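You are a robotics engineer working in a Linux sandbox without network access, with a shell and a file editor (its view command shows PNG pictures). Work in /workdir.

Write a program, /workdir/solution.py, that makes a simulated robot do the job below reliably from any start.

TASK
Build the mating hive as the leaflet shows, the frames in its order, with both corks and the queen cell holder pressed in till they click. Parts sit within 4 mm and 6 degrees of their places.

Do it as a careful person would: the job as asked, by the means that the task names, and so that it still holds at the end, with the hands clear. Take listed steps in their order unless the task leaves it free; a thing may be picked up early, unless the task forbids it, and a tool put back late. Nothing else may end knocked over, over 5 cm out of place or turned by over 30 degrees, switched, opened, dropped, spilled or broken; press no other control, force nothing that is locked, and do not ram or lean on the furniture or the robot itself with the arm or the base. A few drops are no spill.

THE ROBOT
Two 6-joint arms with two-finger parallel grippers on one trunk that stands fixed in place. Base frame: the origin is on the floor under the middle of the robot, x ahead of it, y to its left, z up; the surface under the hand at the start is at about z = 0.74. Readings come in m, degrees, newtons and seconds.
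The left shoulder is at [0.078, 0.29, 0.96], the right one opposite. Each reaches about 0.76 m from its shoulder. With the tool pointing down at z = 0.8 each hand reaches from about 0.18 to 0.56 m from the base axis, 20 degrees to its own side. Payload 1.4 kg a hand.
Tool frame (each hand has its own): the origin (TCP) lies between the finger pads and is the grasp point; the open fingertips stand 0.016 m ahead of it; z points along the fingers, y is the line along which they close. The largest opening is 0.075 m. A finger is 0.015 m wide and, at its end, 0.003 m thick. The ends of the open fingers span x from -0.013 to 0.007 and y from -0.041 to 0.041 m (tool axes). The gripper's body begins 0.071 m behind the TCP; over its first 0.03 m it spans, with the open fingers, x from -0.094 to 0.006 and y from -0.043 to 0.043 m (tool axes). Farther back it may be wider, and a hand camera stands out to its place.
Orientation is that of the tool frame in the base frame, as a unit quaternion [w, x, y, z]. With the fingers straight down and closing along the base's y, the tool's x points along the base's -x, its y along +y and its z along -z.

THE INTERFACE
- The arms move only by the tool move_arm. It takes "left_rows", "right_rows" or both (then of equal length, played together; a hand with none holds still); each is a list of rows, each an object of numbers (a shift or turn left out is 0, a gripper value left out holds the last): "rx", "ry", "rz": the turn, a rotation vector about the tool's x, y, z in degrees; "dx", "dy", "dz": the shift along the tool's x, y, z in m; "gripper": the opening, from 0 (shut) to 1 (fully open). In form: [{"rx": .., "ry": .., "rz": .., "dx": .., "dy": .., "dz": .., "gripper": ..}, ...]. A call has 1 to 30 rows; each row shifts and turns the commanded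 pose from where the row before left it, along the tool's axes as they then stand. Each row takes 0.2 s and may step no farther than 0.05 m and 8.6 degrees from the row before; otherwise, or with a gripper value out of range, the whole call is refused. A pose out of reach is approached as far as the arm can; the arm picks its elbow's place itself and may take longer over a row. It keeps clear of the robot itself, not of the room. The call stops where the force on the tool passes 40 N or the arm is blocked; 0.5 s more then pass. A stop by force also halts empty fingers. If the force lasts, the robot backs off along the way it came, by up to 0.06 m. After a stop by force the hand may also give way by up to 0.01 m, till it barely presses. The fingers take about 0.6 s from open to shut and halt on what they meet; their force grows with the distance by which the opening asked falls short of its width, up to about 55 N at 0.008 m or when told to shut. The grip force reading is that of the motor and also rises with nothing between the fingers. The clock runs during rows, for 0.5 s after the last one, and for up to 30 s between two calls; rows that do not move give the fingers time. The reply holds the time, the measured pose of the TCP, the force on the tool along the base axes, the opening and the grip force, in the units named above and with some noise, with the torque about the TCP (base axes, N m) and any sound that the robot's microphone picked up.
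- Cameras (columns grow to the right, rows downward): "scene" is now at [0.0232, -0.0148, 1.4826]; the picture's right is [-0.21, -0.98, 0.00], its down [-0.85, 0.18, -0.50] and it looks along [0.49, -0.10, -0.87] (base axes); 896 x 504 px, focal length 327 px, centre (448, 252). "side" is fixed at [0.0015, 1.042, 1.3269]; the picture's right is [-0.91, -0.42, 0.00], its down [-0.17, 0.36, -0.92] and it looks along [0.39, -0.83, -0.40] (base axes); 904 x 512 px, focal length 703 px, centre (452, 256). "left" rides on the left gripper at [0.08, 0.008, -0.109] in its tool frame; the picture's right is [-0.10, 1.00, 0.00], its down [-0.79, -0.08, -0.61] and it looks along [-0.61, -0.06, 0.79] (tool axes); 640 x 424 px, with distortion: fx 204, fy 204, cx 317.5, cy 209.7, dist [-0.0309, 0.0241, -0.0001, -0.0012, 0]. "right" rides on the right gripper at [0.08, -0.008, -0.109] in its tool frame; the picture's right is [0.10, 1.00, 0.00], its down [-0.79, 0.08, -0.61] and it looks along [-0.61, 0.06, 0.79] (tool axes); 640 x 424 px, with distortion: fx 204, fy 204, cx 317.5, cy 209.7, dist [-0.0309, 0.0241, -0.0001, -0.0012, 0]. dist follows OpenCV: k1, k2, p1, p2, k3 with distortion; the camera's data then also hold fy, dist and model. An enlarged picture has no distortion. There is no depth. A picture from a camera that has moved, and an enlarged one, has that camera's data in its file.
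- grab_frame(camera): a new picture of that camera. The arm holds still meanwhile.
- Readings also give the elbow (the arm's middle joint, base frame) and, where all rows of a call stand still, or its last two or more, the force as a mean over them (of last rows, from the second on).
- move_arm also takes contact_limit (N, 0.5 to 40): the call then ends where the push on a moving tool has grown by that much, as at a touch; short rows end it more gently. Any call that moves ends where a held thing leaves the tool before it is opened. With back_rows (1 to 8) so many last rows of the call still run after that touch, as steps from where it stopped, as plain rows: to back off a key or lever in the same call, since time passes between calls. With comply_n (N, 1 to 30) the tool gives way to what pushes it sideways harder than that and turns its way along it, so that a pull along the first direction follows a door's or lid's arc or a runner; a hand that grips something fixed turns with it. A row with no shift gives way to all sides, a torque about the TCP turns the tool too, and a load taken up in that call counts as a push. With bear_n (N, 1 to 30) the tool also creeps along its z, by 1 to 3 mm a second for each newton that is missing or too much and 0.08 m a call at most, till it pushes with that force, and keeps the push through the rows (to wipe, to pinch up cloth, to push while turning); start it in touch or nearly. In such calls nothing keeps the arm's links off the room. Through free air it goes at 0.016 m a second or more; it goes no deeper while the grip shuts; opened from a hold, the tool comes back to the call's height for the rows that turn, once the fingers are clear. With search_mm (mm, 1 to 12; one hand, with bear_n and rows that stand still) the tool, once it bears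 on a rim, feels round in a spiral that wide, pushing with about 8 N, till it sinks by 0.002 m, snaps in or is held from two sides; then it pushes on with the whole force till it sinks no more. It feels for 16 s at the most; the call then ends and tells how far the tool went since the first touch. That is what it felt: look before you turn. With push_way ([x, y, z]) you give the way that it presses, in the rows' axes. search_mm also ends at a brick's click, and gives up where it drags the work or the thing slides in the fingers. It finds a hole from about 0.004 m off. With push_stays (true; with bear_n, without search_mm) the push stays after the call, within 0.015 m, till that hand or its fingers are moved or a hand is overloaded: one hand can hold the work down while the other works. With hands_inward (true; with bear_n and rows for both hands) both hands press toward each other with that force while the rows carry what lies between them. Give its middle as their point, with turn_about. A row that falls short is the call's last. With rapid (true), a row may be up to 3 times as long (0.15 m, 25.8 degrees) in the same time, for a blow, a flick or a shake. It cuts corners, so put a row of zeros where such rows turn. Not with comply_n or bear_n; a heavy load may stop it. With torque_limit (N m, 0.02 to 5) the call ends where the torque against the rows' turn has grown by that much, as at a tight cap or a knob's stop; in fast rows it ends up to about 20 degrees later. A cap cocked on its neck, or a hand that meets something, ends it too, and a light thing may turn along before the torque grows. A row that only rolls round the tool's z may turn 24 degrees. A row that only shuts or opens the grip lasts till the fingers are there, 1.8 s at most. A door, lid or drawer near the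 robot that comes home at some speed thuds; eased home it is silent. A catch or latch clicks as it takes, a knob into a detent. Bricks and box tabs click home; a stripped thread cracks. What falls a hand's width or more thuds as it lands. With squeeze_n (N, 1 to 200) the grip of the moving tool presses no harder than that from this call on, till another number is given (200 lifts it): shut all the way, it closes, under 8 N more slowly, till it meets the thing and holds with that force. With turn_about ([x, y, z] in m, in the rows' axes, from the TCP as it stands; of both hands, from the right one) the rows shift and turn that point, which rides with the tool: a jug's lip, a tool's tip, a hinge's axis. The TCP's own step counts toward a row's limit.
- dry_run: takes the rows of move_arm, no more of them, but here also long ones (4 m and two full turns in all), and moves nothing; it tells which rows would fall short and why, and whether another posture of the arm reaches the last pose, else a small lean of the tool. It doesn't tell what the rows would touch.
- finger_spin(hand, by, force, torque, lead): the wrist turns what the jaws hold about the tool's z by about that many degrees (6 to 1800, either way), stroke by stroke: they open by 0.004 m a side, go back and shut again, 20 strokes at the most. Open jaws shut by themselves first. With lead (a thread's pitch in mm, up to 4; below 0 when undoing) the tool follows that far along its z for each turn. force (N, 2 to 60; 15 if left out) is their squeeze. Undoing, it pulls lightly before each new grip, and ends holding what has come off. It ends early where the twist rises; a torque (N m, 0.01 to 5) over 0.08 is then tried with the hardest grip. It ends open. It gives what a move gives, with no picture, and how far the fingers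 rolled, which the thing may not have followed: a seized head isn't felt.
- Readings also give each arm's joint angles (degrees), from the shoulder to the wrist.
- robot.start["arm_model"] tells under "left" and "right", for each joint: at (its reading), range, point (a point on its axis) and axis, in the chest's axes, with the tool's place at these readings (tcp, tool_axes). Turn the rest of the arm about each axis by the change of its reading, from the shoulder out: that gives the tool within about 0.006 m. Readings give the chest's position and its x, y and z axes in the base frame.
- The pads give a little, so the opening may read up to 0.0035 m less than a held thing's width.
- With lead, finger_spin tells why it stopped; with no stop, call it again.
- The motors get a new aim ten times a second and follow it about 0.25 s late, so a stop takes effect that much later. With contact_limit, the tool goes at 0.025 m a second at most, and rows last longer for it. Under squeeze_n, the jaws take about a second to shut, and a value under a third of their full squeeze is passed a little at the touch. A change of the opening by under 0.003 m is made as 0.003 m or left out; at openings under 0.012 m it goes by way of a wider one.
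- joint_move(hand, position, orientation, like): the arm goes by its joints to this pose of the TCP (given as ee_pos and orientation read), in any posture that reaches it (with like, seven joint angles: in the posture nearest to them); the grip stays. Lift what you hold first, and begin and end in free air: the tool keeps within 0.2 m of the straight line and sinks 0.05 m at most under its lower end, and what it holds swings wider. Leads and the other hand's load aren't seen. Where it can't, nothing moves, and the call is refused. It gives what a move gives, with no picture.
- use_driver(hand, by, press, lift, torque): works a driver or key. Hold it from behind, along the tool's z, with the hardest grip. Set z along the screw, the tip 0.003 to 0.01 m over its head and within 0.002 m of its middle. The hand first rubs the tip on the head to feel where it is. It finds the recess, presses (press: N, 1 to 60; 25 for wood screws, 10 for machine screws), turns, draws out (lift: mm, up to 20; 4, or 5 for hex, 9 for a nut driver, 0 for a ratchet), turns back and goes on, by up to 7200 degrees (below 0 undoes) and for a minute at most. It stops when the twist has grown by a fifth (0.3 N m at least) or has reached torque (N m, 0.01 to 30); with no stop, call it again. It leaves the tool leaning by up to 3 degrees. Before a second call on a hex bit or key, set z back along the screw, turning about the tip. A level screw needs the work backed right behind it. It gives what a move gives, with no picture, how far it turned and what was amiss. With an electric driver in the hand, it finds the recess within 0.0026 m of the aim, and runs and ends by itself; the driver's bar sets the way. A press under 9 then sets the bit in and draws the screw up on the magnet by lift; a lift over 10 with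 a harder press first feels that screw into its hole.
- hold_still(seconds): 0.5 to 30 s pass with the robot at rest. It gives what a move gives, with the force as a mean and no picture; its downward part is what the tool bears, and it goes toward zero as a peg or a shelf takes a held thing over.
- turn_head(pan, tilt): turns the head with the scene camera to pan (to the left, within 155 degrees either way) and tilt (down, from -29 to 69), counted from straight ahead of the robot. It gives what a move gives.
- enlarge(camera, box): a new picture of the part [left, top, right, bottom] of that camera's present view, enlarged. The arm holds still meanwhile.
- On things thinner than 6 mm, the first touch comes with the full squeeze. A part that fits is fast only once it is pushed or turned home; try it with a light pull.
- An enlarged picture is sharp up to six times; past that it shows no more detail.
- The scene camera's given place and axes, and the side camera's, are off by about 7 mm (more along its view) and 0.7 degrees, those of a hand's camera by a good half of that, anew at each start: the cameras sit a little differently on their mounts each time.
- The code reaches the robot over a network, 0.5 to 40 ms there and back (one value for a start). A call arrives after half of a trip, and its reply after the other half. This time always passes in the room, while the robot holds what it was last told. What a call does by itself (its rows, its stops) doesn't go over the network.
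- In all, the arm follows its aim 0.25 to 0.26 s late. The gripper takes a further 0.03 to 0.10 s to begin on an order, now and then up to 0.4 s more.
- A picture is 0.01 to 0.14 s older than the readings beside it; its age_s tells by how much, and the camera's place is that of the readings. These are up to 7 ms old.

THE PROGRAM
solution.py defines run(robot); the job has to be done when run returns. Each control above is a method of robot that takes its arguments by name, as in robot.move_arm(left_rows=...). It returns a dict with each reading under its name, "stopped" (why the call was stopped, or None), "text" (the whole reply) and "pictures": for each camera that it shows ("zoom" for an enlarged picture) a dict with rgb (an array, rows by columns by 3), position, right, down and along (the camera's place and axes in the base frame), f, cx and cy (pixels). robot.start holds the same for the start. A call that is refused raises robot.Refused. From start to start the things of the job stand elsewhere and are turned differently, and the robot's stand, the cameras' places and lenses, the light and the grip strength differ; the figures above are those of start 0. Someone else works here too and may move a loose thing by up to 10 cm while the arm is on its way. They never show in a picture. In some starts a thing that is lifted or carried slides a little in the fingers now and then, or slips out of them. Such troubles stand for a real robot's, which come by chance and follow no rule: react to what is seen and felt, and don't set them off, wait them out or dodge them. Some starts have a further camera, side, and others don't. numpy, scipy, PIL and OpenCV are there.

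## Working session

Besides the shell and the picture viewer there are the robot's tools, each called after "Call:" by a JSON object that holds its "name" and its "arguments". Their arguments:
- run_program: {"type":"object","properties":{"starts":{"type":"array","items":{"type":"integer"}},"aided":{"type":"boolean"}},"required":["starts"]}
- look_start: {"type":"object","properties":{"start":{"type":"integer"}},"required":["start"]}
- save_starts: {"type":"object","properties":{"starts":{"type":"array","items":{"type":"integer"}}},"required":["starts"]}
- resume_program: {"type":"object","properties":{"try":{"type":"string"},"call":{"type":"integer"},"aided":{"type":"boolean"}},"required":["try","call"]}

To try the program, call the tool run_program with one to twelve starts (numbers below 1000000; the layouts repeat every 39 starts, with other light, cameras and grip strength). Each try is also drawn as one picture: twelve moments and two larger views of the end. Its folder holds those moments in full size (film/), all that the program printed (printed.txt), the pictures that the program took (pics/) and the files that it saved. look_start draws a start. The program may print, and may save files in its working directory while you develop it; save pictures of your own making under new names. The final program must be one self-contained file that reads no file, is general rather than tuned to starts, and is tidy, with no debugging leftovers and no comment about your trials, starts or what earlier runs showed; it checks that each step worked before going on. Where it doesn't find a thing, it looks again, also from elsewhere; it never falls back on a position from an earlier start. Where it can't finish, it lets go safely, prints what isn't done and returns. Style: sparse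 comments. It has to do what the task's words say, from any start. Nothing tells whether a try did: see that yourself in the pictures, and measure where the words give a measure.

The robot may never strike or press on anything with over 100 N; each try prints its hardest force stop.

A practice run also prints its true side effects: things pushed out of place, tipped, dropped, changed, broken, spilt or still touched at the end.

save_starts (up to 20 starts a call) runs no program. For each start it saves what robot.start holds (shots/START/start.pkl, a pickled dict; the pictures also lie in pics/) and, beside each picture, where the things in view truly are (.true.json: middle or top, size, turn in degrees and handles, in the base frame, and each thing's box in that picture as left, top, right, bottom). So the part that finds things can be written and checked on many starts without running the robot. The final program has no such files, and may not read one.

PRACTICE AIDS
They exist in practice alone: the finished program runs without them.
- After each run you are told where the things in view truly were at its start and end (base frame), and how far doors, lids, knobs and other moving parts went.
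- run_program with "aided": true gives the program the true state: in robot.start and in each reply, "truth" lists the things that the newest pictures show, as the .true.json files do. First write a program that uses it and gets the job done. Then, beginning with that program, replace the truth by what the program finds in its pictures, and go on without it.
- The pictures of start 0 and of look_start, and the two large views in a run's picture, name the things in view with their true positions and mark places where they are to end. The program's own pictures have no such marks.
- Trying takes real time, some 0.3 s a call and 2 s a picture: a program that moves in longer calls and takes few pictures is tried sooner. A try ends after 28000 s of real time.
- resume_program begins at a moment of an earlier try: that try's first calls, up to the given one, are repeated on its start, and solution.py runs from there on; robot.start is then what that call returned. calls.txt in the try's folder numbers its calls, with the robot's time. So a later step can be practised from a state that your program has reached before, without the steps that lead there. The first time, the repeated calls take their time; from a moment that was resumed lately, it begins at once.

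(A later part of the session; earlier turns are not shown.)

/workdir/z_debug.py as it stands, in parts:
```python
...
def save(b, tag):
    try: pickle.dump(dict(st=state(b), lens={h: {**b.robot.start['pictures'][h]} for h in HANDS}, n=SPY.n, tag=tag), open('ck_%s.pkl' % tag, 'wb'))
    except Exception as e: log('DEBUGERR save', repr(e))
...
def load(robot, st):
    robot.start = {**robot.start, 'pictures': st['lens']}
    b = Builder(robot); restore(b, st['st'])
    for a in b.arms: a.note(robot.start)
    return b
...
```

View /tmp/m.jpg

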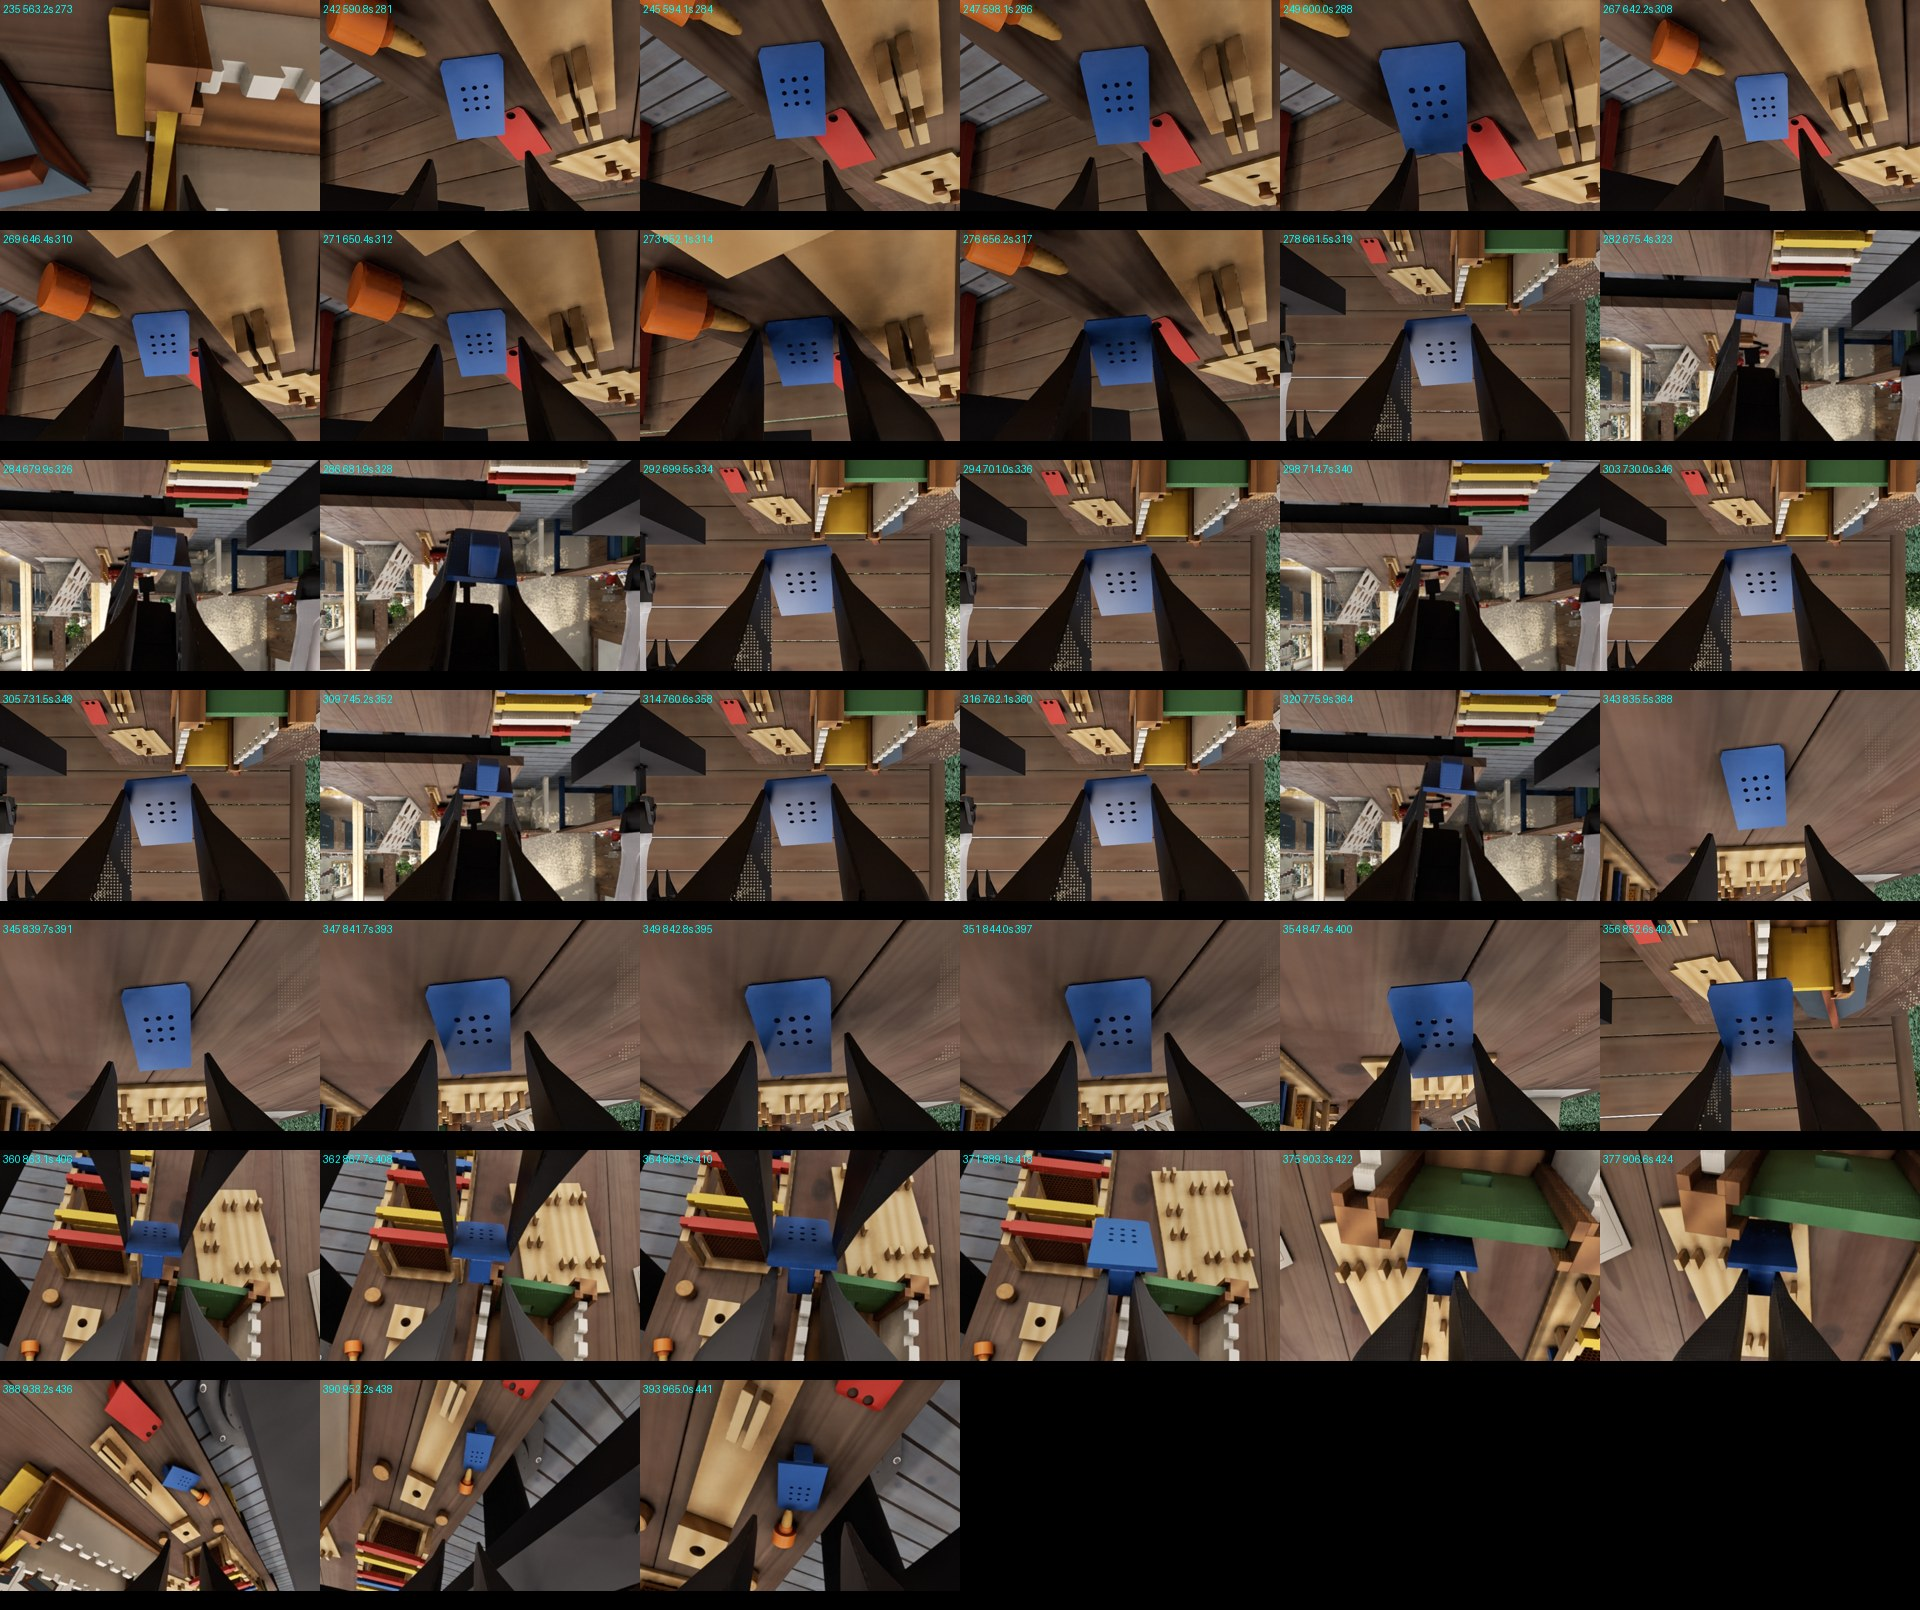

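```bash
cd /workdir && cat src/i_arm.py; sed -n 330,420p src/j_job.py
```

```text
# ---------------------------------------------------------------- moving an arm

PARKED = np.array([-110.0, 0, 65, 85, 90, 0])
MARKS = np.array([(0, 0, 16), (-95, 0, -50), (95, 0, -130), (-44, 0, -166)]) * MM
STILL = {'dx': 0.0}


class Snag(Exception):
    """A step didn't go as it should."""


def bent(q):
    """Keeps the joints within their ranges and the elbow a little bent, since the force readings run wild where it is straight."""
    return (q + max(26.5 - q[2], 0) * np.array([0, -0.49, 1, -0.51, 0, 0])).clip(Q_LOW + 0.3, Q_HIGH - 0.3)


def route(chain, room, start, goal, width, load, other):
    """Joint angles to pass through on a clear way, which keeps the more distance the farther it is from its ends."""
    marks = np.vstack([MARKS, load[::max(1, len(load) // 8)]])
    ends = placed(chain.forward(np.array([start, goal]))[0], marks)
    low = np.r_[Q_LOW[:2], min(34, start[2], goal[2]) - 0.5, Q_LOW[3:]]

    def free(q, ease):
        T = chain.forward(q)[0]
        away = np.linalg.norm(placed(T, marks)[:, None] - ends, axis=-1).max(-1).min(-1) / ease
        grade = np.digitize(away, (0.025, 0.05, 0.09))
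        good = room.clear(chain, q, width, grade, load if len(load) else None) & np.all((q > low) & (q < Q_HIGH), 1)
        good[good] = apart(*balls(chain, q[good], width, load[::3]), *other) > np.array([-0.02, -0.005, 0.01, 0.03])[grade[good]]
        return good | (away < 0.008)

    def farthest(a, b, ease):
        """How much of the way from a to b is clear, from 0 to 1."""
        sweep = np.linalg.norm(np.diff(placed(chain.forward(np.linspace(a, b, 5))[0], marks), axis=0), axis=-1).max(1).sum()
        s = np.linspace(0, 1, int(sweep / 0.009) + 3)
        for some in np.split(np.arange(1, len(s)), [4, 14, 40]):
            good = free(a + s[some, None] * (b - a), ease) if len(some) else np.ones(1, bool)
            if not good.all():
                return s[some[good.argmin()] - 1]
        return 1

    def length(path):
        return np.linalg.norm(np.diff(path, axis=0) * (1, 1, 0.8, 0.6, 0.5, 0.3), axis=-1).sum(0)

    def shortened(path, ease):
        kept = [0]
        while kept[-1] < len(path) - 1:
            i = kept[-1]
            kept.append(next(k for k in range(len(path) - 1, i, -1) if k == i + 1 or farthest(path[i], path[k], ease) == 1))
        return [path[k] for k in kept]

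    if farthest(start, goal, 1) == 1:
        return [start, goal]
    trees, found = ([[start]], [[goal]]), []
    for k in range(1500):
        ease = 1 + k // 300 * 0.6
        mine, theirs = trees[k % 2], trees[1 - k % 2]
        branch = mine[RNG.integers(len(mine))]
        T, far = chain.forward(branch[-1])[0][0], RNG.uniform(0.04, 0.14)
        if k % 6 < 2 or k < 8:
            step = Z * RNG.uniform(0.2, 1) - T[:3, 2] * RNG.uniform(0, 1) * (k > 1) + RNG.normal(0, min(0.03 * k, 0.5), 3)
            aim = chain.solve(shifted(T, far * unit(step)))[0][0]
        else:
            aim = branch[-1] + far * (RNG.normal(0, 130, 6) - (0, 130, 0, 0, 0, 0)) + (theirs[0][0] - branch[-1]) * RNG.uniform(-0.7, 0.7, 6).clip(0)
        share = farthest(branch[-1], aim, ease)
        if share > 0.2:
            mine.append(branch + [branch[-1] + (aim - branch[-1]) * share * 0.9])
            for match in sorted(theirs, key=lambda t: length([mine[-1][-1], t[-1]]) + 0.3 * length(t))[:2]:
                if farthest(mine[-1][-1], match[-1], ease) == 1:
                    found.append(shortened((mine[-1] + match[::-1])[::1 - 2 * (k % 2)], ease))
        if len(found) > 3 or found and k > 100:
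            return min(found, key=length)
    raise Snag('no clear way for the %s arm' % chain.hand)


def enlarged(robot, camera, T, pts):
    """A picture from a camera at T, enlarged so far that it still takes in these points."""
    lens = robot.start['pictures'][camera]
    size = np.array(lens['rgb'].shape[1::-1])
    local = carry(inv(T), pts)
    px = (local[:, :2] / local[:, 2:].clip(0.02) * lens['f'] + (lens['cx'], lens['cy'])).clip(0, size)
    half = size / 2 * np.clip(np.max((np.ptp(px, axis=0) + 40) / size), 250 / size[0], 0.96)
    middle = ((px.min(0) + px.max(0)) / 2).clip(half, size - half)
    return View(robot.enlarge(camera=camera, box=[int(v) for v in (*middle - half, *middle + half)])['pictures']['zoom'])


class Arm(Chain):
    """An arm: its joints read q, are told aim and stay short of it by sag; its tool is truly at T and holds load at G."""

    def __init__(self, robot, hand):
        super().__init__(hand)
        self.robot, self.other, self.view, self.squeeze = robot, None, None, 200
        self.q, self.load, self.G, self.opening, self.lost, self.clicked, self.bias = None, None, None, 0.075, False, False, 0.0
        self.note(robot.start)
        self.aim, self.sag, self.adrift = self.q, np.zeros(6), False
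        self.eye = inv(self.T) @ View(robot.start['pictures'][hand]).told

    def note(self, reply):
        read = pose(reply[self.hand + '_ee_pos'], Rotation.from_quat(np.roll(reply[self.hand + '_orientation'], -1)).as_matrix())
        q = arm_solve(self.hand, read)[0][0]
        if self.q is not None and np.linalg.norm(q - self.q) > 0.1:
            self.travel(np.linalg.norm(q - self.q))
        self.q, self.width, self.force = q, reply[self.hand + '_gripper_width'], np.array(reply[self.hand + '_contact_force'])
        self.update()

    def update(self):
        self.T = self.forward(self.q)[0][0]
        if self.load is not None:
            self.load.T = self.T @ inv(self.G)

    def play(self, qs, extra=(STILL,), **options):
        """Sends the joints through qs, one row each."""
        aims = [self.aim] + [bent(q + self.sag) for q in qs]
        Ts = arm_chain(self.hand, np.array(aims))[0]
        steps = [inv(a) @ b for a, b in zip(Ts, Ts[1:])]
        rows = [dict(zip(('dx', 'dy', 'dz', 'rx', 'ry', 'rz'), np.r_[D[:3, 3], np.degrees(rotvec(D))].tolist())) for D in steps] + list(extra)
        self.lost = False
        for some in np.array_split(np.arange(len(rows)), (len(rows) + 29) // 30):
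            reply = self.robot.move_arm(**{self.hand + '_rows': [rows[i] for i in some]}, **options)
            self.clicked |= 'snap' in reply['text'] or 'click' in reply['text']
            self.note(reply)
            self.other.note(reply)
            if reply['stopped'] or 'out of reach' in reply['text']:
                self.aim, self.adrift, self.lost = self.q, True, 'left the tool' in (reply['stopped'] or '')
                raise Snag(reply['stopped'] or 'the %s arm falls short' % self.hand)
            self.aim = aims[min(some[-1] + 1, len(qs))]

    def take_aim(self):
        """Rows are steps from the last aim, which is not known for sure after a stop. This sets it anew."""
        aim = bent(self.q + self.sag.clip(-1.2, 1.2))
        T = arm_chain(self.hand, aim)[0][0]
        with contextlib.suppress(self.robot.Refused):
            self.note(self.robot.joint_move(hand=self.hand, position=T[:3, 3].tolist(), like=np.insert(aim, 2, 0).tolist(),
                                            orientation=np.roll(Rotation.from_matrix(T[:3, :3]).as_quat(), 1).tolist()))
            self.aim, self.sag, self.adrift = aim, aim - self.q, False

    def rows(self, qs, pace):
        """Thins out a dense path to rows of at most pace metres."""
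        qs = np.asarray(qs)
        pts = placed(arm_chain(self.hand, qs)[0], np.vstack([np.eye(3), -np.eye(3)]) * 0.25)
        count = np.r_[0, np.cumsum(np.linalg.norm(np.diff(pts, axis=0), axis=-1).max(1) / pace + 1e-9)]
        ticks = np.linspace(0, count[-1], int(count[-1]) + 2)[1:]
        return list(np.column_stack([np.interp(ticks, count, joint) for joint in qs.T]))

    def shake(self, q, size):
        """Rows of a dying shake, which leaves the joints in the middle of their friction and play."""
        return [q + size * a * np.array([1, -0.7, 0.7, 1, 1, 1.3]) for a in np.repeat([1, -0.75, 0.55, -0.4, 0.27, -0.15, 0], 2) if size]

    def follow(self, nodes, shake):
        if self.adrift:
            self.take_aim()
        qs, nodes = [], [self.aim - self.sag] + nodes
        for a, b in zip(nodes, nodes[1:]):
            dense = np.linspace(a, b, 100)
            pts = placed(arm_chain(self.hand, dense)[0], MARKS)
            rest = np.minimum(*[np.linalg.norm(pts - end, axis=-1).max(1) for end in pts[[0, -1]]])
            qs += self.rows(dense, np.minimum(0.012 + 0.3 * rest[1:], 0.033))
        self.play(qs + self.shake(qs[-1], shake))
        self.sag = self.aim - self.q
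        shift, angle = gap(*arm_chain(self.hand, np.array([self.aim, self.q]))[0])
        self.adrift = shift > 0.015 or angle > 2.5
        if shift > 0.035 or angle > 6:
            self.take_aim()
            raise Snag('the %s arm lags behind' % self.hand)

    def line(self, T, pace):
        """Rows for a straight move of the aim to a true pose."""
        first = self.aim - self.sag
        start = self.forward(first)[0][0]
        qs, spare = self.solve([blend(start, T, s) for s in np.linspace(0, 1, 12)])
        if spare[-1] < -4 or np.abs(np.diff(qs, axis=0)).max() > 25:
            raise Snag('out of reach of the %s arm' % self.hand)
        return self.rows(np.vstack([first, qs[1:]]), pace)

    def glide(self, T, pace=0.008, shake=0.0):
        qs = self.line(T, pace)
        self.play(qs + self.shake(qs[-1], shake))
        caught = gap(self.T, T)[0] > 5 * MM and self.force[2] > 8
        if shake and not caught:
            self.sag = self.aim - self.q

    def back_off(self):
        """Draws the tool back along its fingers, and leans it where the arm's reach asks for that."""
        Ts = [self.T @ at(0, 0, -STAND_OFF * share) @ turn(Y, lean) for share in (1, 0.5) for lean in (0, -5, 5, -10, 10, -18, 18)]
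        spare = self.solve(Ts)[1].clip(max=3)
        if spare.max() > -3:
            self.glide(Ts[spare.argmax()])

    def bear(self, force):
        """Presses straight down."""
        self.play([], [STILL] * 12, bear_n=force, push_way=(-self.T[2, :3]).tolist())
        self.aim, self.adrift = self.q, True

    def grip(self, *widths, squeeze=200):
        rows = [{'gripper': float(np.clip(w / 0.075, 0, 1))} for w in widths] + [STILL] * (1 if squeeze == 200 else 6)
        options, self.squeeze = {'squeeze_n': squeeze} if squeeze != self.squeeze else {}, squeeze
        self.play([], rows, **options)

    def body(self):
        """The gripper and its load, as things that hide others."""
        return gripper(self.T, self.width) + [self.load] * (self.load is not None)

    def held(self):
        return Holds([self.G], [self.hold.width], [self.hold.opening], [0])

    def carried(self):
        return np.zeros((0, 3)) if self.load is None else carry(inv(self.G), outline(self.load.name))

    def picture(self, pts):
        self.view = enlarged(self.robot, self.hand, self.T @ self.eye, pts)
        self.view.T = self.T @ self.eye
        return self.view

    def find_fingers(self):
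        """Finds how the camera truly sits, from the outline of the open fingers."""
        view = self.picture(carry(self.T, np.array([(0, 55, 16), (0, -55, 16), (0, 0, -35)]) * MM))
        fingers, roots = gripper(self.T, self.width, FINGER_FACE)[:2], Thing('', Shape([block((-100, 8), 170, (-80, -40), 'black')]), self.T)
        if merit_of(fit([view], fingers, [roots], [Unknown([view], view.T[:3, 3], leeway(3.2, 0.25))])) < 0.7:
            return False
        self.eye = inv(self.T) @ view.T
        return True
            if name == 'crown board' and attempt % 2 == 0:
                tilt_in((1 - attempt) * -np.sign(arm.G[0, 3]))
            else:
                wiggle(np.maximum(gate + 3 - np.arange(22 + 6 * min(attempt, 2)), gate - sink), 2.0 + 0.9 * min(attempt, 3), lean)
            see()
            if above() < gate - 2 or arm.clicked and name in PRESSED:
                break

            # A board that has landed on one end is too far out on that side.
            drop = -(inv(place()) @ part.T)[2, 0] * 2 * part.shape.high[0] / MM
            if name in BOARDS and abs(drop) > 1.5:
                arm.bias = np.clip(arm.bias + np.sign(drop) * (3 if attempt < 3 else 2), -8, 8)
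        else:
            raise Snag('the %s does not go in' % name)

        # A roof that is set on one eave first draws that eave up to the posts, so that the other one clears them.
        snug = 3 * np.sign(local[2, 1].round(2))
        for attempt in range(8 * (name not in PRESSED)):
            goal = max(above() - 25, -4)
            arm.glide(place(goal, 0, snug) @ arm.G, 0.005)
            if above() < 2.5:
                break
            if goal < 0 or above() > goal + 6:
                see()
                if above() < 2.5 + attempt * (goal < 0):
                    break
                wiggle([max(above() - 6, -4)] * 15, 2, 0)
        self.let_go(arm)
        part.T = parent.T @ seat @ inv(place()) @ part.T
        self.confirm(arm, part, lambda: parent.T @ seat)

    def press(self, part, place):
        """Presses on a part that sits in its hole with the shut fingertips, till it clicks."""
        planner = Planner(self.arms, self.room([part]), part.name, [place], [0.03 * Z], None)
        plan = cheapest(planner.direct(arm, pushes(part.name)) for arm in self.arms)
        if not np.isfinite(plan.cost):
            raise Snag('no way to press the %s' % part.name)
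        arm = plan.chain
        self.park(arm.other)
        self.reach(arm, shifted(place, 0.035 * Z) @ plan.hold.G)
        arm.grip(0)
        arm.clicked, arm.opening = False, 0
        for height in (0.015, 0.006):
            self.see_part(arm, part, 0.2)
            arm.glide(pose(part.T[:3, 3] + height * Z, place) @ plan.hold.G, shake=0.5)
        arm.bear(30)
        arm.glide(shifted(arm.T, 0.03 * Z))
        self.see_part(arm, part, 0.2)
        self.tried[part] += 1
        part.home = arm.clicked or self.tried[part] > 1 and np.linalg.norm((part.T - place)[:3, 3]) < 2 * MM

    def confirm(self, arm, part, place):
        """Checks by sight that a part which was let go sits at its place."""
        doubt = 2 + np.abs(part.off(place())).max() / 3
        side, trust = (0.7, 0.85) if part.name in BOARDS else (doubt / 2, 0.6)
        part.T, part.base = blend(part.T, place(), trust), self.world['hive']
        lean, least = (2.5, 0.72) if part.name == 'roof' else (1, 0.3)
        share, n = self.look(arm, self.focus(arm, part, place()), part, leeway((side, side, doubt), (lean, lean, 0.5)))[part]
        if n >= 20 and (share < least or share > 0.55 and astray(part, place()) > 4):
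            part.sure = share > 0.55
            raise Snag('the %s does not sit at its place' % part.name)
        if arm.clicked or part.name not in PRESSED:
            part.T, part.home = place(), True
```

```bash
cd /workdir && sed -n 1,330p src/h_plan.py
```

```text
# ---------------------------------------------------------------- grips and plans

def round_spots(z, width):
    return [((0, 0, z), (np.cos(a), np.sin(a), 0), width, 8, 0) for a in np.arange(6) * np.pi / 6]


def frame_spots(body):
    return ([((x, 0, z), Y, body, 4.5, abs(x) / 60 + (z - 74) / 6) for x in range(-42, 43, 14) for z in (74, 77.5)]
            + [((56 * s, 0, 74), axis, width, 4.5, 2.5) for s in BOTH for axis, width in ((Y, 10), (Z, 12))])


def end_spots(*across):
    return ([((x, 0, 82), Y, 10, 7, abs(x) / 40) for x in (-32, -16, 0, 16, 32)]
            + [((37 * s, 0, z), Y, 10, 7, 1) for s in BOTH for z in (12, 50)] + [((0, -11.5, z), X, 48, 5, 2) for z in (18, 30)]
            + [((x * s, 0, z), X, width, 7, 2) for s in BOTH for x, z, width in across])


SLIDE_SPOTS = ([((0, -11, 54), X, 13.8, 6, 0), ((0, -11, 54), Z, 16, 6, 0.3), ((0, 0, 31), Z, 62, 5, 1.5), ((0, 0, 58), X, 36, 7, 1.3)]
               + [((0, 0, z), X, 36, 7, 0.8) for z in (12, 26, 40, 54)]
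               + [((x, 0, z), Y, 3, 7, 0.3) for x, z in ((0, 9), (9, 12), (-9, 12), (10, 30), (-10, 30))])

# Where a part can be pinched: the point, the line of closing, the width, the room left beside each finger and a cost.
SPOTS = {
    'side wall': ([((28 * k, 0, 83), Y, 10, 7, abs(k) * 0.5) for k in range(-3, 4)]
                  + [((28 * k, 0, z), X, 16.4, 3.3, 1.5 + abs(k) * 0.4 + (z - 85) / 3) for k in range(-3, 4) for z in (85, 86.5, 88)]
                  + [((103 * s, 0, 50), Y, 10, 7, 2) for s in BOTH] + [((x, 0, 11), Y, 10, 7, 1) for x in (-50, 0, 50)]),
    'entrance wall': end_spots((30.25, 4, 34.5)), 'vent wall': end_spots((29.25, 27, 36.5)),
    'entrance slide': SLIDE_SPOTS, 'vent slide': SLIDE_SPOTS, 'feeder': frame_spots(20),
    **dict.fromkeys(('honey frame', 'dark frame', 'wax frame', 'dummy'), frame_spots(15)),
    'crown board': [((42 * s, 0, 22), (np.cos(a), np.sin(a), 0), 18, 8, 2 * np.sin(a) ** 2) for s in BOTH for a in np.arange(6) * np.pi / 6],
    'cork': round_spots(14, 24) + [((0, 0, 10.4), Z, 20.8, 8, 1)], 'holder': round_spots(8.5, 21.6),
    'roof': [((x, 0, 62), Y, 20, 9, abs(x) / 30) for x in range(-60, 61, 20)],
}
# Where a thing can be pinched only to drag it.
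HANDLES = {'roof': [((x * s, 0, 62), Y, 20, 9, 0) for x in (100, 135) for s in BOTH],
           'hive': [((123 * s, 55 * t, z), X, 26, 9, z / 30) for s in BOTH for t in BOTH for z in (65, 90, 114)],
           'rack': [((57 * s, 36 * k, 75), X, 10, 7, 0) for s in BOTH for k in (-3.9, -3, -1, 1, 3, 3.9)],
           'stand': [((70 * s, y, 22), Y, 23.6, 7, 0) for s in BOTH for y in (50, 98)],
           'tray': [((x, 0, 22), Y, width, 7, 0) for x, width in ((-92.5, 44), (40.5, 18), (94.5, 18))]}
WEIGHT = {'side wall': 1.0, 'entrance wall': 0.5, 'vent wall': 0.5, 'crown board': 0.9, 'roof': 2.0, **dict.fromkeys(BAR_PAINT, 0.4)}
FITTINGS = ('rack', 'stand', 'tray')
STAND_OFF = 35


class Holds:
    """Ways to hold a part: tool poses in its frame, widths, openings that clear it, costs, and the poses before the fingers shut."""

    def __init__(self, G, width, opening, cost, A=None):
        self.G, self.width, self.opening, self.cost = np.asarray(G), np.asarray(width), np.asarray(opening), np.asarray(cost, float)
        self.A = self.G if A is None else np.asarray(A)

    def __len__(self):
        return len(self.cost)

    def __getitem__(self, i):
        return Holds(self.G[i], self.width[i], self.opening[i], self.cost[i], self.A[i])

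    def askew(self):
        return Holds(self.A, self.width, self.opening, self.cost)

    def plus(self, cost):
        """Those that stay possible with an added cost, the cheapest first."""
        total = self.cost + cost
        return Holds(self.G, self.width, self.opening, total, self.A)[np.argsort(total)[:np.isfinite(total).sum()]]


def squared(name, G, hold):
    """The tool's pose G in a part's frame, once the fingers have centred the part and turned it square to them."""
    y = unit(G[:3, 1] * (1, 1, 0)) if name in ROUND and abs(hold.G[2, 1]) < 0.5 else hold.G[:3, 1]
    return tool_pose(G[:3, 3] + y * ((hold.G[:3, 3] - G[:3, 3]) @ y), G[:3, 2] - y * (G[:3, 2] @ y), y)


def pinch(point, axis):
    return tool_pose(np.array(point) * MM, -Z if axis[2] == 0 else Y, np.array(axis))


@functools.cache
def grips(name, dragging=False):
    shape, rows = SHAPES[name], []
    for point, axis, width, room, cost in SPOTS.get(name, []) + HANDLES.get(name, []) * dragging:
        first = pinch(point, axis)
        manners = [(4, room, 0), (8.5, room, 0.4), (12, room, 0.7)] + [(13.5, 3.5, 2)] * (name in SMALL)
        for flip, angle, (depth, room, fine) in itertools.product((0, 180), range(0, 360, 15), manners):
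            rows.append((first @ turn(Y, angle) @ turn(Z, flip) @ at(0, 0, -depth), width * MM, (width + 2 * room) * MM, cost + fine))
    holds = Holds(*zip(*rows))
    pts = np.hstack([FINE.at(holds.G, holds.width + 3 * MM), FINE.at(holds.G, holds.opening), FINE.at(holds.G @ at(0, 0, -15), holds.opening)])
    near = np.all((pts > shape.low - MM) & (pts < shape.high + MM), -1)
    hit = np.zeros(near.shape, bool)
    hit[near] = np.min([s.depth(pts[near]) for s in shape.hard], 0) < 0.9 * MM
    return holds[~hit.any(1)]


@functools.cache
def rough_grips(name, many=False):
    """The grips, and others that are askew to the part, so that it turns as the fingers shut."""
    rng, pts, true = np.random.default_rng(0), SHAPES[name].pts, grips(name)
    rows = list(zip(true.G, true.width, true.opening, true.cost, true.G))
    if name not in SMALL:
        for (G, width, opening, cost, _), lean in itertools.product(list(rows), (-13, -7, -3.5, 3.5, 7, 13)):
            wider = max(2, abs(lean) / 3) * MM
            rows.append((G, width, opening + wider, cost + abs(lean) / 3, G @ at(0, 0, 4) @ turn(X, lean) @ at(0, 0, -4)))
    for k in rng.integers(len(SPOTS[name]), size=(80000 if many else 16000) * (name in SMALL)):
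        point, axis, width, _, cost = SPOTS[name][k]
        angle, twist, lean, depth = rng.uniform((0, -45, -25, 4), (360, 45, 25, 13))
        G = pinch(point, axis) @ turn(Y, angle) @ turn(Z, twist + 180 * rng.integers(2)) @ turn(X, lean) @ at(0, 0, -depth)
        x, y, z = carry(inv(G), pts).T / MM
        within, deeper = [(z < end) & (x < 8) & (x > z - end - 7) for end in (18, 22)]
        y, wider, skew = y[within], y[deeper], np.hypot(twist, lean)
        if len(y) and np.ptp(y) < min(width + 3 + 0.6 * skew, 63) and not (name == 'holder' and pts[within, 2].min() < -9 * MM):
            G = G @ at(0, (y.min() + y.max()) / 2)
            cost += 1 + (skew / 22) ** 2 + depth / 10 + (np.ptp(wider) - np.ptp(y)) / 4
            rows.append((G, width * MM, min(np.ptp(y) + 13, 75) * MM, cost, G))
    return Holds(*zip(*rows))


@functools.cache
def pushes(name):
    """Poses of the shut fingers with their tips on the top of a part."""
    return Holds(*zip(*[(pose(Z * SHAPES[name].high[2], turn(Z, yaw) @ turn(Y, 180 + lean)) @ at(0, 0, -16), 0, 0, abs(lean) / 5)
                        for yaw in range(0, 360, 15) for lean in (-30, -20, -10, 0, 10, 20, 30)]))


@functools.cache
def outline(name):
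    return dots(SHAPES[name], 12, 0)[0]


@functools.cache
def stations():
    """Poses in mid air at which a part may pass from hand to hand."""
    rng = np.random.default_rng(0)
    n = 3000
    S = np.tile(np.eye(4), (n, 1, 1))
    lean = Rotation.from_rotvec(rng.standard_normal((n, 3)) * rng.choice([0.15, 0.5, 2], (n, 1)))
    S[:, :3, :3] = (lean * Rotation.from_rotvec(np.outer(rng.uniform(0, 2 * np.pi, n), Z))).as_matrix()
    S[:, :3, 3] = rng.uniform((0.28, -0.12, 0.92), (0.48, 0.12, 1.08), (n, 3))
    return S


class Plan:
    """The next thing to do with a part: the hold to take on it, and then where to bring it."""

    def __init__(self, cost=np.inf, chain=None, hold=None, kind=None, S=None, taker=None, take=None, end=None):
        self.cost, self.chain, self.hold, self.kind, self.S, self.taker, self.take = cost, chain, hold, kind, S, taker, take
        self.end, self.then = end, None


def cheapest(plans):
    return min(plans, key=lambda p: p.cost, default=Plan())


def some_of(holds, count):
    """A mixed choice of the better holds."""
    return holds[np.argsort(holds.cost + RNG.uniform(0, 2, len(holds)))[:count]]


class Planner:
    """Finds a way to bring a part to one of its places, directly, from hand to hand or by way of the table."""

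    def __init__(self, chains, room, name, places, way_in, top):
        self.chains, self.room, self.name, self.places, self.way_in, self.top = chains, room, name, np.array(places), way_in, top

    def strain(self, chain, holds, S, way, care=1):
        """The joints along a way and at the stand-off, and the cost of reach and weight, for pairs of holds and poses."""
        T = S @ holds.G
        Ts = np.stack([T, T @ at(0, 0, -STAND_OFF / 2), T @ at(0, 0, -STAND_OFF)] + [pose(d) @ T for d in way], 1)
        q, room = chain.solve(Ts)
        q, room = q.reshape(len(T), -1, 6), room.reshape(len(T), -1).min(1)
        lever = (S[:, :3, :3] @ (SHAPES[self.name].centre - holds.G[:, :3, 3])[..., None])[..., 0]
        twist = np.abs(np.sum(np.cross(lever, Z) * T[:, :3, 1], 1)) * WEIGHT.get(self.name, 0)
        cost = care * (16 - room).clip(0) ** 2 / 48 + twist / 0.03 + 1.2 * (1 + T[:, 2, 2])
        for G in chain.mishaps[self.name]:
            cost += 0.3 + 1.5 * np.exp(-np.sum(((holds.G - G)[:, :3] / (0.6, 0.6, 0.6, 0.025)) ** 2, (1, 2)))
        return q, np.where((room > 3) & (np.abs(q - q[:, :1]).max((1, 2)) < 60), cost, np.inf)

    def rate(self, chain, holds, poses, way, care=1):
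        """The cost of each hold (rows) on the part at each pose (columns)."""
        i, j = np.indices((len(holds), len(poses))).reshape(2, -1)
        if not len(i):
            return np.zeros((len(holds), len(poses)))
        q, cost = self.strain(chain, holds[i], poses[j], way, care)
        for grade, fine in [(0, np.inf), (1, 1.0)] + [(4, 1.0)] * (self.name in SMALL):
            left = np.flatnonzero(np.isfinite(cost))
            for k in range(q.shape[1]):
                good = self.room.clear(chain, q[left, k], (holds.opening if k < 3 else holds.width)[i[left]], grade)
                cost[left[~good]] += fine
                left = left[good]
        left = np.flatnonzero(np.isfinite(cost))
        T = poses[j[left]] @ holds.G[i[left]]
        eyes = eyes_of(T @ at(0, 0, -STAND_OFF))
        cost[left] += (2.0 + 2 * (self.name in SMALL)) * ~self.room.shows(eyes, T[:, :3, 3]) + 8.0 * (eyes[:, 2] < T[:, 2, 3] + 0.01)
        return cost.reshape(len(holds), -1)

    def placing(self, chain, holds):
        care = 5 if self.name in PRESSED else 1
        return self.rate(chain, holds, self.places, self.way_in, care) + 24 * np.linalg.norm(self.places[:, 2, :2], axis=1)

    def direct(self, chain, holds):
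        if not len(holds):
            return Plan()
        cost = holds.cost[:, None] + self.placing(chain, holds)
        i, j = np.unravel_index(cost.argmin(), cost.shape)
        return Plan(cost[i, j], chain, holds[i], 'place', self.places[j])

    def hand_over(self, giver, gives, taker, takes, enough=5):
        marks = np.array([(0, 0, 5), (-44, 0, -100), (-44, 0, -140), (75, 0, -120), (-45, 0, -50)]) * MM, np.array([7, 48, 34, 24, 26]) * MM
        gives, takes = some_of(gives, 500), some_of(takes, 800)
        i, j = np.nonzero(apart(placed(gives.G, marks[0])[:, None], marks[1], placed(takes.G, marks[0])[None], marks[1]) > 0)
        plans = []
        for k in np.argsort(gives.cost[i] + takes.cost[j])[:1500]:
            give, take = gives[i[k]], takes[j[k]]
            for hull, share in ((COARSE, 0.15), (FINE, 0.3)):
                a, b = [hull.at([h.G, h.G @ at(0, 0, -22)], h.opening).reshape(-1, 3) for h in (give, take)]
                spare = apart(a, np.tile(share * hull.size, 2), b, np.tile(share * hull.size, 2)) / MM
                if spare < 2:
                    break
            else:
                plans.append(self.meet(giver, give, taker, take))
                plans[-1].cost += max(0, 10 - spare) / 4
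                if sum(np.isfinite(p.cost) for p in plans) >= enough or len(plans) > 10 * enough:
                    break
        return cheapest(plans)

    def meet(self, giver, give, taker, take):
        S = stations() @ pose(-SHAPES[self.name].centre)
        qs, cost = [], 4 + give.cost + take.cost + (1 - S[:, 2, 2]) * WEIGHT.get(self.name, 0)
        for chain, hold in ((giver, give), (taker, take)):
            q, c = self.strain(chain, hold[None], S, ())
            qs.append(q)
            cost = cost + 0.5 * c
        k = np.argsort(cost)[:30]
        k = k[np.isfinite(cost[k])]
        for chain, hold, q in zip((giver, taker), (give, take), qs):
            k = k[self.room.clear(chain, q[k, 0], hold.opening, 3, carry(inv(hold.G), outline(self.name)))]
            k = k[self.room.clear(chain, q[k, 2], hold.opening, 3)]
        if len(k):
            (a, ra), (b, rb) = balls(giver, qs[0][k, 0], give.opening), balls(taker, qs[1][k, 0], take.opening)
            k = k[np.minimum(apart(a[:, :13], ra[:13], b, rb), apart(a, ra, b[:, :13], rb[:13])) > 0.03]
        return Plan(cost[k[0]], giver, give, 'hand over', S[k[0]], taker, take) if len(k) else Plan()

    def by_table(self, starts, ends, rest, later=None):
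        """A spot to set the part down at, from which it is easily taken with one of the end holds, also in a later room."""
        taker, up = later or self, [0.03 * Z]
        S = np.array([pose((*RNG.uniform((0.245, -0.55), (0.55, 0.45)), TABLE_Z), turn(Z, RNG.uniform(0, 360))) @ rest for _ in range(5000)])
        for some in (outline(self.name)[::10], outline(self.name)):
            pts = placed(S, some)
            S = S[self.room.bare(pts) & taker.room.bare(pts) & np.all(pts[..., :2] @ self.top[:, :2].T + self.top[:, 2] < 0, (1, 2))]
        S = S[np.argsort(np.abs(S[:, 1, 3] + 0.05) + RNG.uniform(0, 0.5, len(S)))[:400]]
        ends = {c: h[COARSE.at(rest @ h.G, h.opening)[..., 2].min(1) > MM] for c, h in ends.items()}
        starts, ends = [{c: some_of(h, n) for c, h in some.items()} for some, n in ((starts, 30), (ends, 250 if later else 40))]
        before = {c: h.cost[:, None] + self.rate(c, h, S, up) for c, h in starts.items()}
        usable = np.flatnonzero(np.any([np.isfinite(cost).any(0) for cost in before.values()], 0))[:120]
        ease = np.zeros((2, len(S)))
        ease[:, usable] = [np.exp(-h.cost[:, None] - taker.rate(c, h, S[usable], up)).sum(0) for c, h in ends.items()]
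        after = -np.log(ease + 0.01).sum(0) if later else 1 - np.log(ease.sum(0) + 1e-99)
        after[ease.sum(0) == 0] = np.inf
        plans = []
        for chain, cost in before.items():
            if cost.size:
                i, j = np.unravel_index((cost + after).argmin(), cost.shape)
                plans.append(Plan(5 + 2 * ('wall' in self.name) + cost[i, j] + after[j], chain, starts[chain][i], 'set down', S[j]))
        return cheapest(plans)

    def aside(self, starts, T, later):
        """A plan to set the part down, as it lies at T, where it is easy to take."""
        rest = lying(SHAPES[self.name], T[2, :3])
        ends = later.ends() if self.name in PRESSED else dict.fromkeys(self.chains, grips(self.name))
        return self.by_table(starts, {c: h[h.G[:, :3, 2] @ rest[2, :3] < -0.4] for c, h in ends.items()}, rest, later)

    def ends(self):
        every = grips(self.name)
        return {c: every.plus(self.placing(c, every).min(1)) for c in self.chains}

    def picks(self, T, way_out, every=None):
        every = every or grips(self.name)
        return {c: every.plus(self.rate(c, every.askew(), T[None], way_out)[:, 0]) for c in self.chains}

    def hardship(self, poses, holds=None):
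        """How hard the part is to take at each pose, with any hold or with those listed by arm; beyond reach it keeps rising."""
        if holds is None:
            every = grips(self.name, True)
            every = every[every.G[:, :3, 2] @ poses[0, 2, :3] < -0.3]
            holds = dict.fromkeys(self.chains, every[np.random.default_rng(0).permutation(len(every))[:250]])
        holds = {c: h for c, h in holds.items() if len(h)}
        spare = np.max([[c.solve(S @ h.G)[1].max() for S in poses] for c, h in holds.items()], 0)
        far = 120 * (np.min([np.linalg.norm(poses[:, :3, 3] - arm_base(c.hand), axis=1) for c in holds], 0) - 0.55).clip(0)
        cost = 30 - spare.clip(max=15) / 4
        best = np.argsort(cost + far, kind='stable')[:120]
        for c, h in holds.items():
            cost[best] = np.minimum(cost[best], (h.cost[:, None] + self.rate(c, h, poses[best], [0.03 * Z])).min(0))
        return cost + far

    def plan(self, starts, detours=0):
        """The best plan that begins with one of these holds, listed by arm. Each detour so far counts against another."""
        best = cheapest(self.direct(c, h[:150]) for c, h in starts.items())
        least = min((h.cost[0] for h in starts.values() if len(h)), default=np.inf)
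        best.cost -= 5 * detours
        if best.cost <= least + 5:
            return best
        every, ends = grips(self.name), self.ends()
        other = dict(zip(self.chains, self.chains[::-1]))
        plans = [best]
        if 'slide' not in self.name:
            plans += [self.by_table(starts, ends, group[0].T) for group in rests(self.name)]
        if self.name not in PRESSED + ('roof',) and (self.name != 'crown board' or not np.isfinite(cheapest(plans).cost)):
            plans += [self.hand_over(c, h, other[c], ends[other[c]]) for c, h in starts.items()]
        if self.name != 'roof' and not np.isfinite(cheapest(plans).cost):
            for c, holds in starts.items():
                plans += self.there_and_back(c, holds, other[c], every, ends[c])
        best = cheapest(plans)
        last = best.then or best
        if last.kind == 'hand over':
            last.then = self.direct(last.taker, last.take[None])
        return best

    def there_and_back(self, chain, holds, helper, every, ends):
        plans = []
        order = np.argsort(every.cost + RNG.uniform(0, 1.5, len(every)))
        for k in order[:60 if len(holds) and len(ends) else 0]:
            first = self.hand_over(chain, holds[:40], helper, every[[k]], 1)
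            if np.isfinite(first.cost):
                first.then = self.hand_over(helper, every[[k]], chain, ends[:60], 1)
                first.cost += first.then.cost
                plans += [first] * int(np.isfinite(first.cost))
            if len(plans) > 3:
                break
        return plans
```

```bash
cd /workdir && python3 - <<'E'
import glob,json
import numpy as np
from PIL import Image,ImageDraw
rows=[]
for r in sorted(glob.glob('runs/030_start*')):
    if r.endswith('209'): continue
    pics=sorted(glob.glob(r+'/pics/*_zoom.png'),key=lambda p:int(p.split('/')[-1].split('_')[0]))
    J=[json.load(open(p[:-4]+'.json')) for p in pics]
    head=[k for k,j in enumerate(J) if j['position'][2]>1.3]
    # the first look from the head with the roof in the hand, and the hand's pictures before it
    last=[k for k in head if k>len(pics)-22]
    print(r,len(pics),[k-len(pics) for k in last])
    rows.append((r,pics,last))
W,H,C=240,160,8
im=Image.new('RGB',(W*C,H*len(rows)))
for i,(r,pics,last) in enumerate(rows):
    k0=last[0] if last else len(pics)-8
    for j,k in enumerate([k0-14,k0-12,k0-10,k0-9,k0-8,k0-7,k0-1,k0]):
        a=Image.open(pics[k]).convert('RGB');a.thumbnail((W,H));ImageDraw.Draw(a).text((3,3),'%s %d'%(r[-3:],k-len(pics)),fill='cyan');im.paste(a,(j*W,i*H))
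im.save('/tmp/m.jpg',quality=88)
E
```

```text
runs/030_start200 289 [-19, -18, -17, -16, -15, -14, -6, -4, -2]
runs/030_start201 328 [-20, -19, -18, -17, -16, -15, -6, -4, -2]
runs/030_start202 289 [-20, -18, -16, -14, -12, -10, -8, -6, -4, -2]
runs/030_start203 270 [-6, -4, -2]
runs/030_start204 287 [-21, -20, -19, -18, -17, -8, -6, -4, -2]
runs/030_start205 329 [-8, -6, -4, -2]
runs/030_start206 284 [-19, -18, -17, -16, -15, -14, -6, -4, -2]
runs/030_start207 266 [-6, -4, -2]
runs/030_start208 251 [-6, -4, -2]
runs/030_start210 275 [-6, -4, -2]
runs/030_start211 268 [-6, -4, -2]
```

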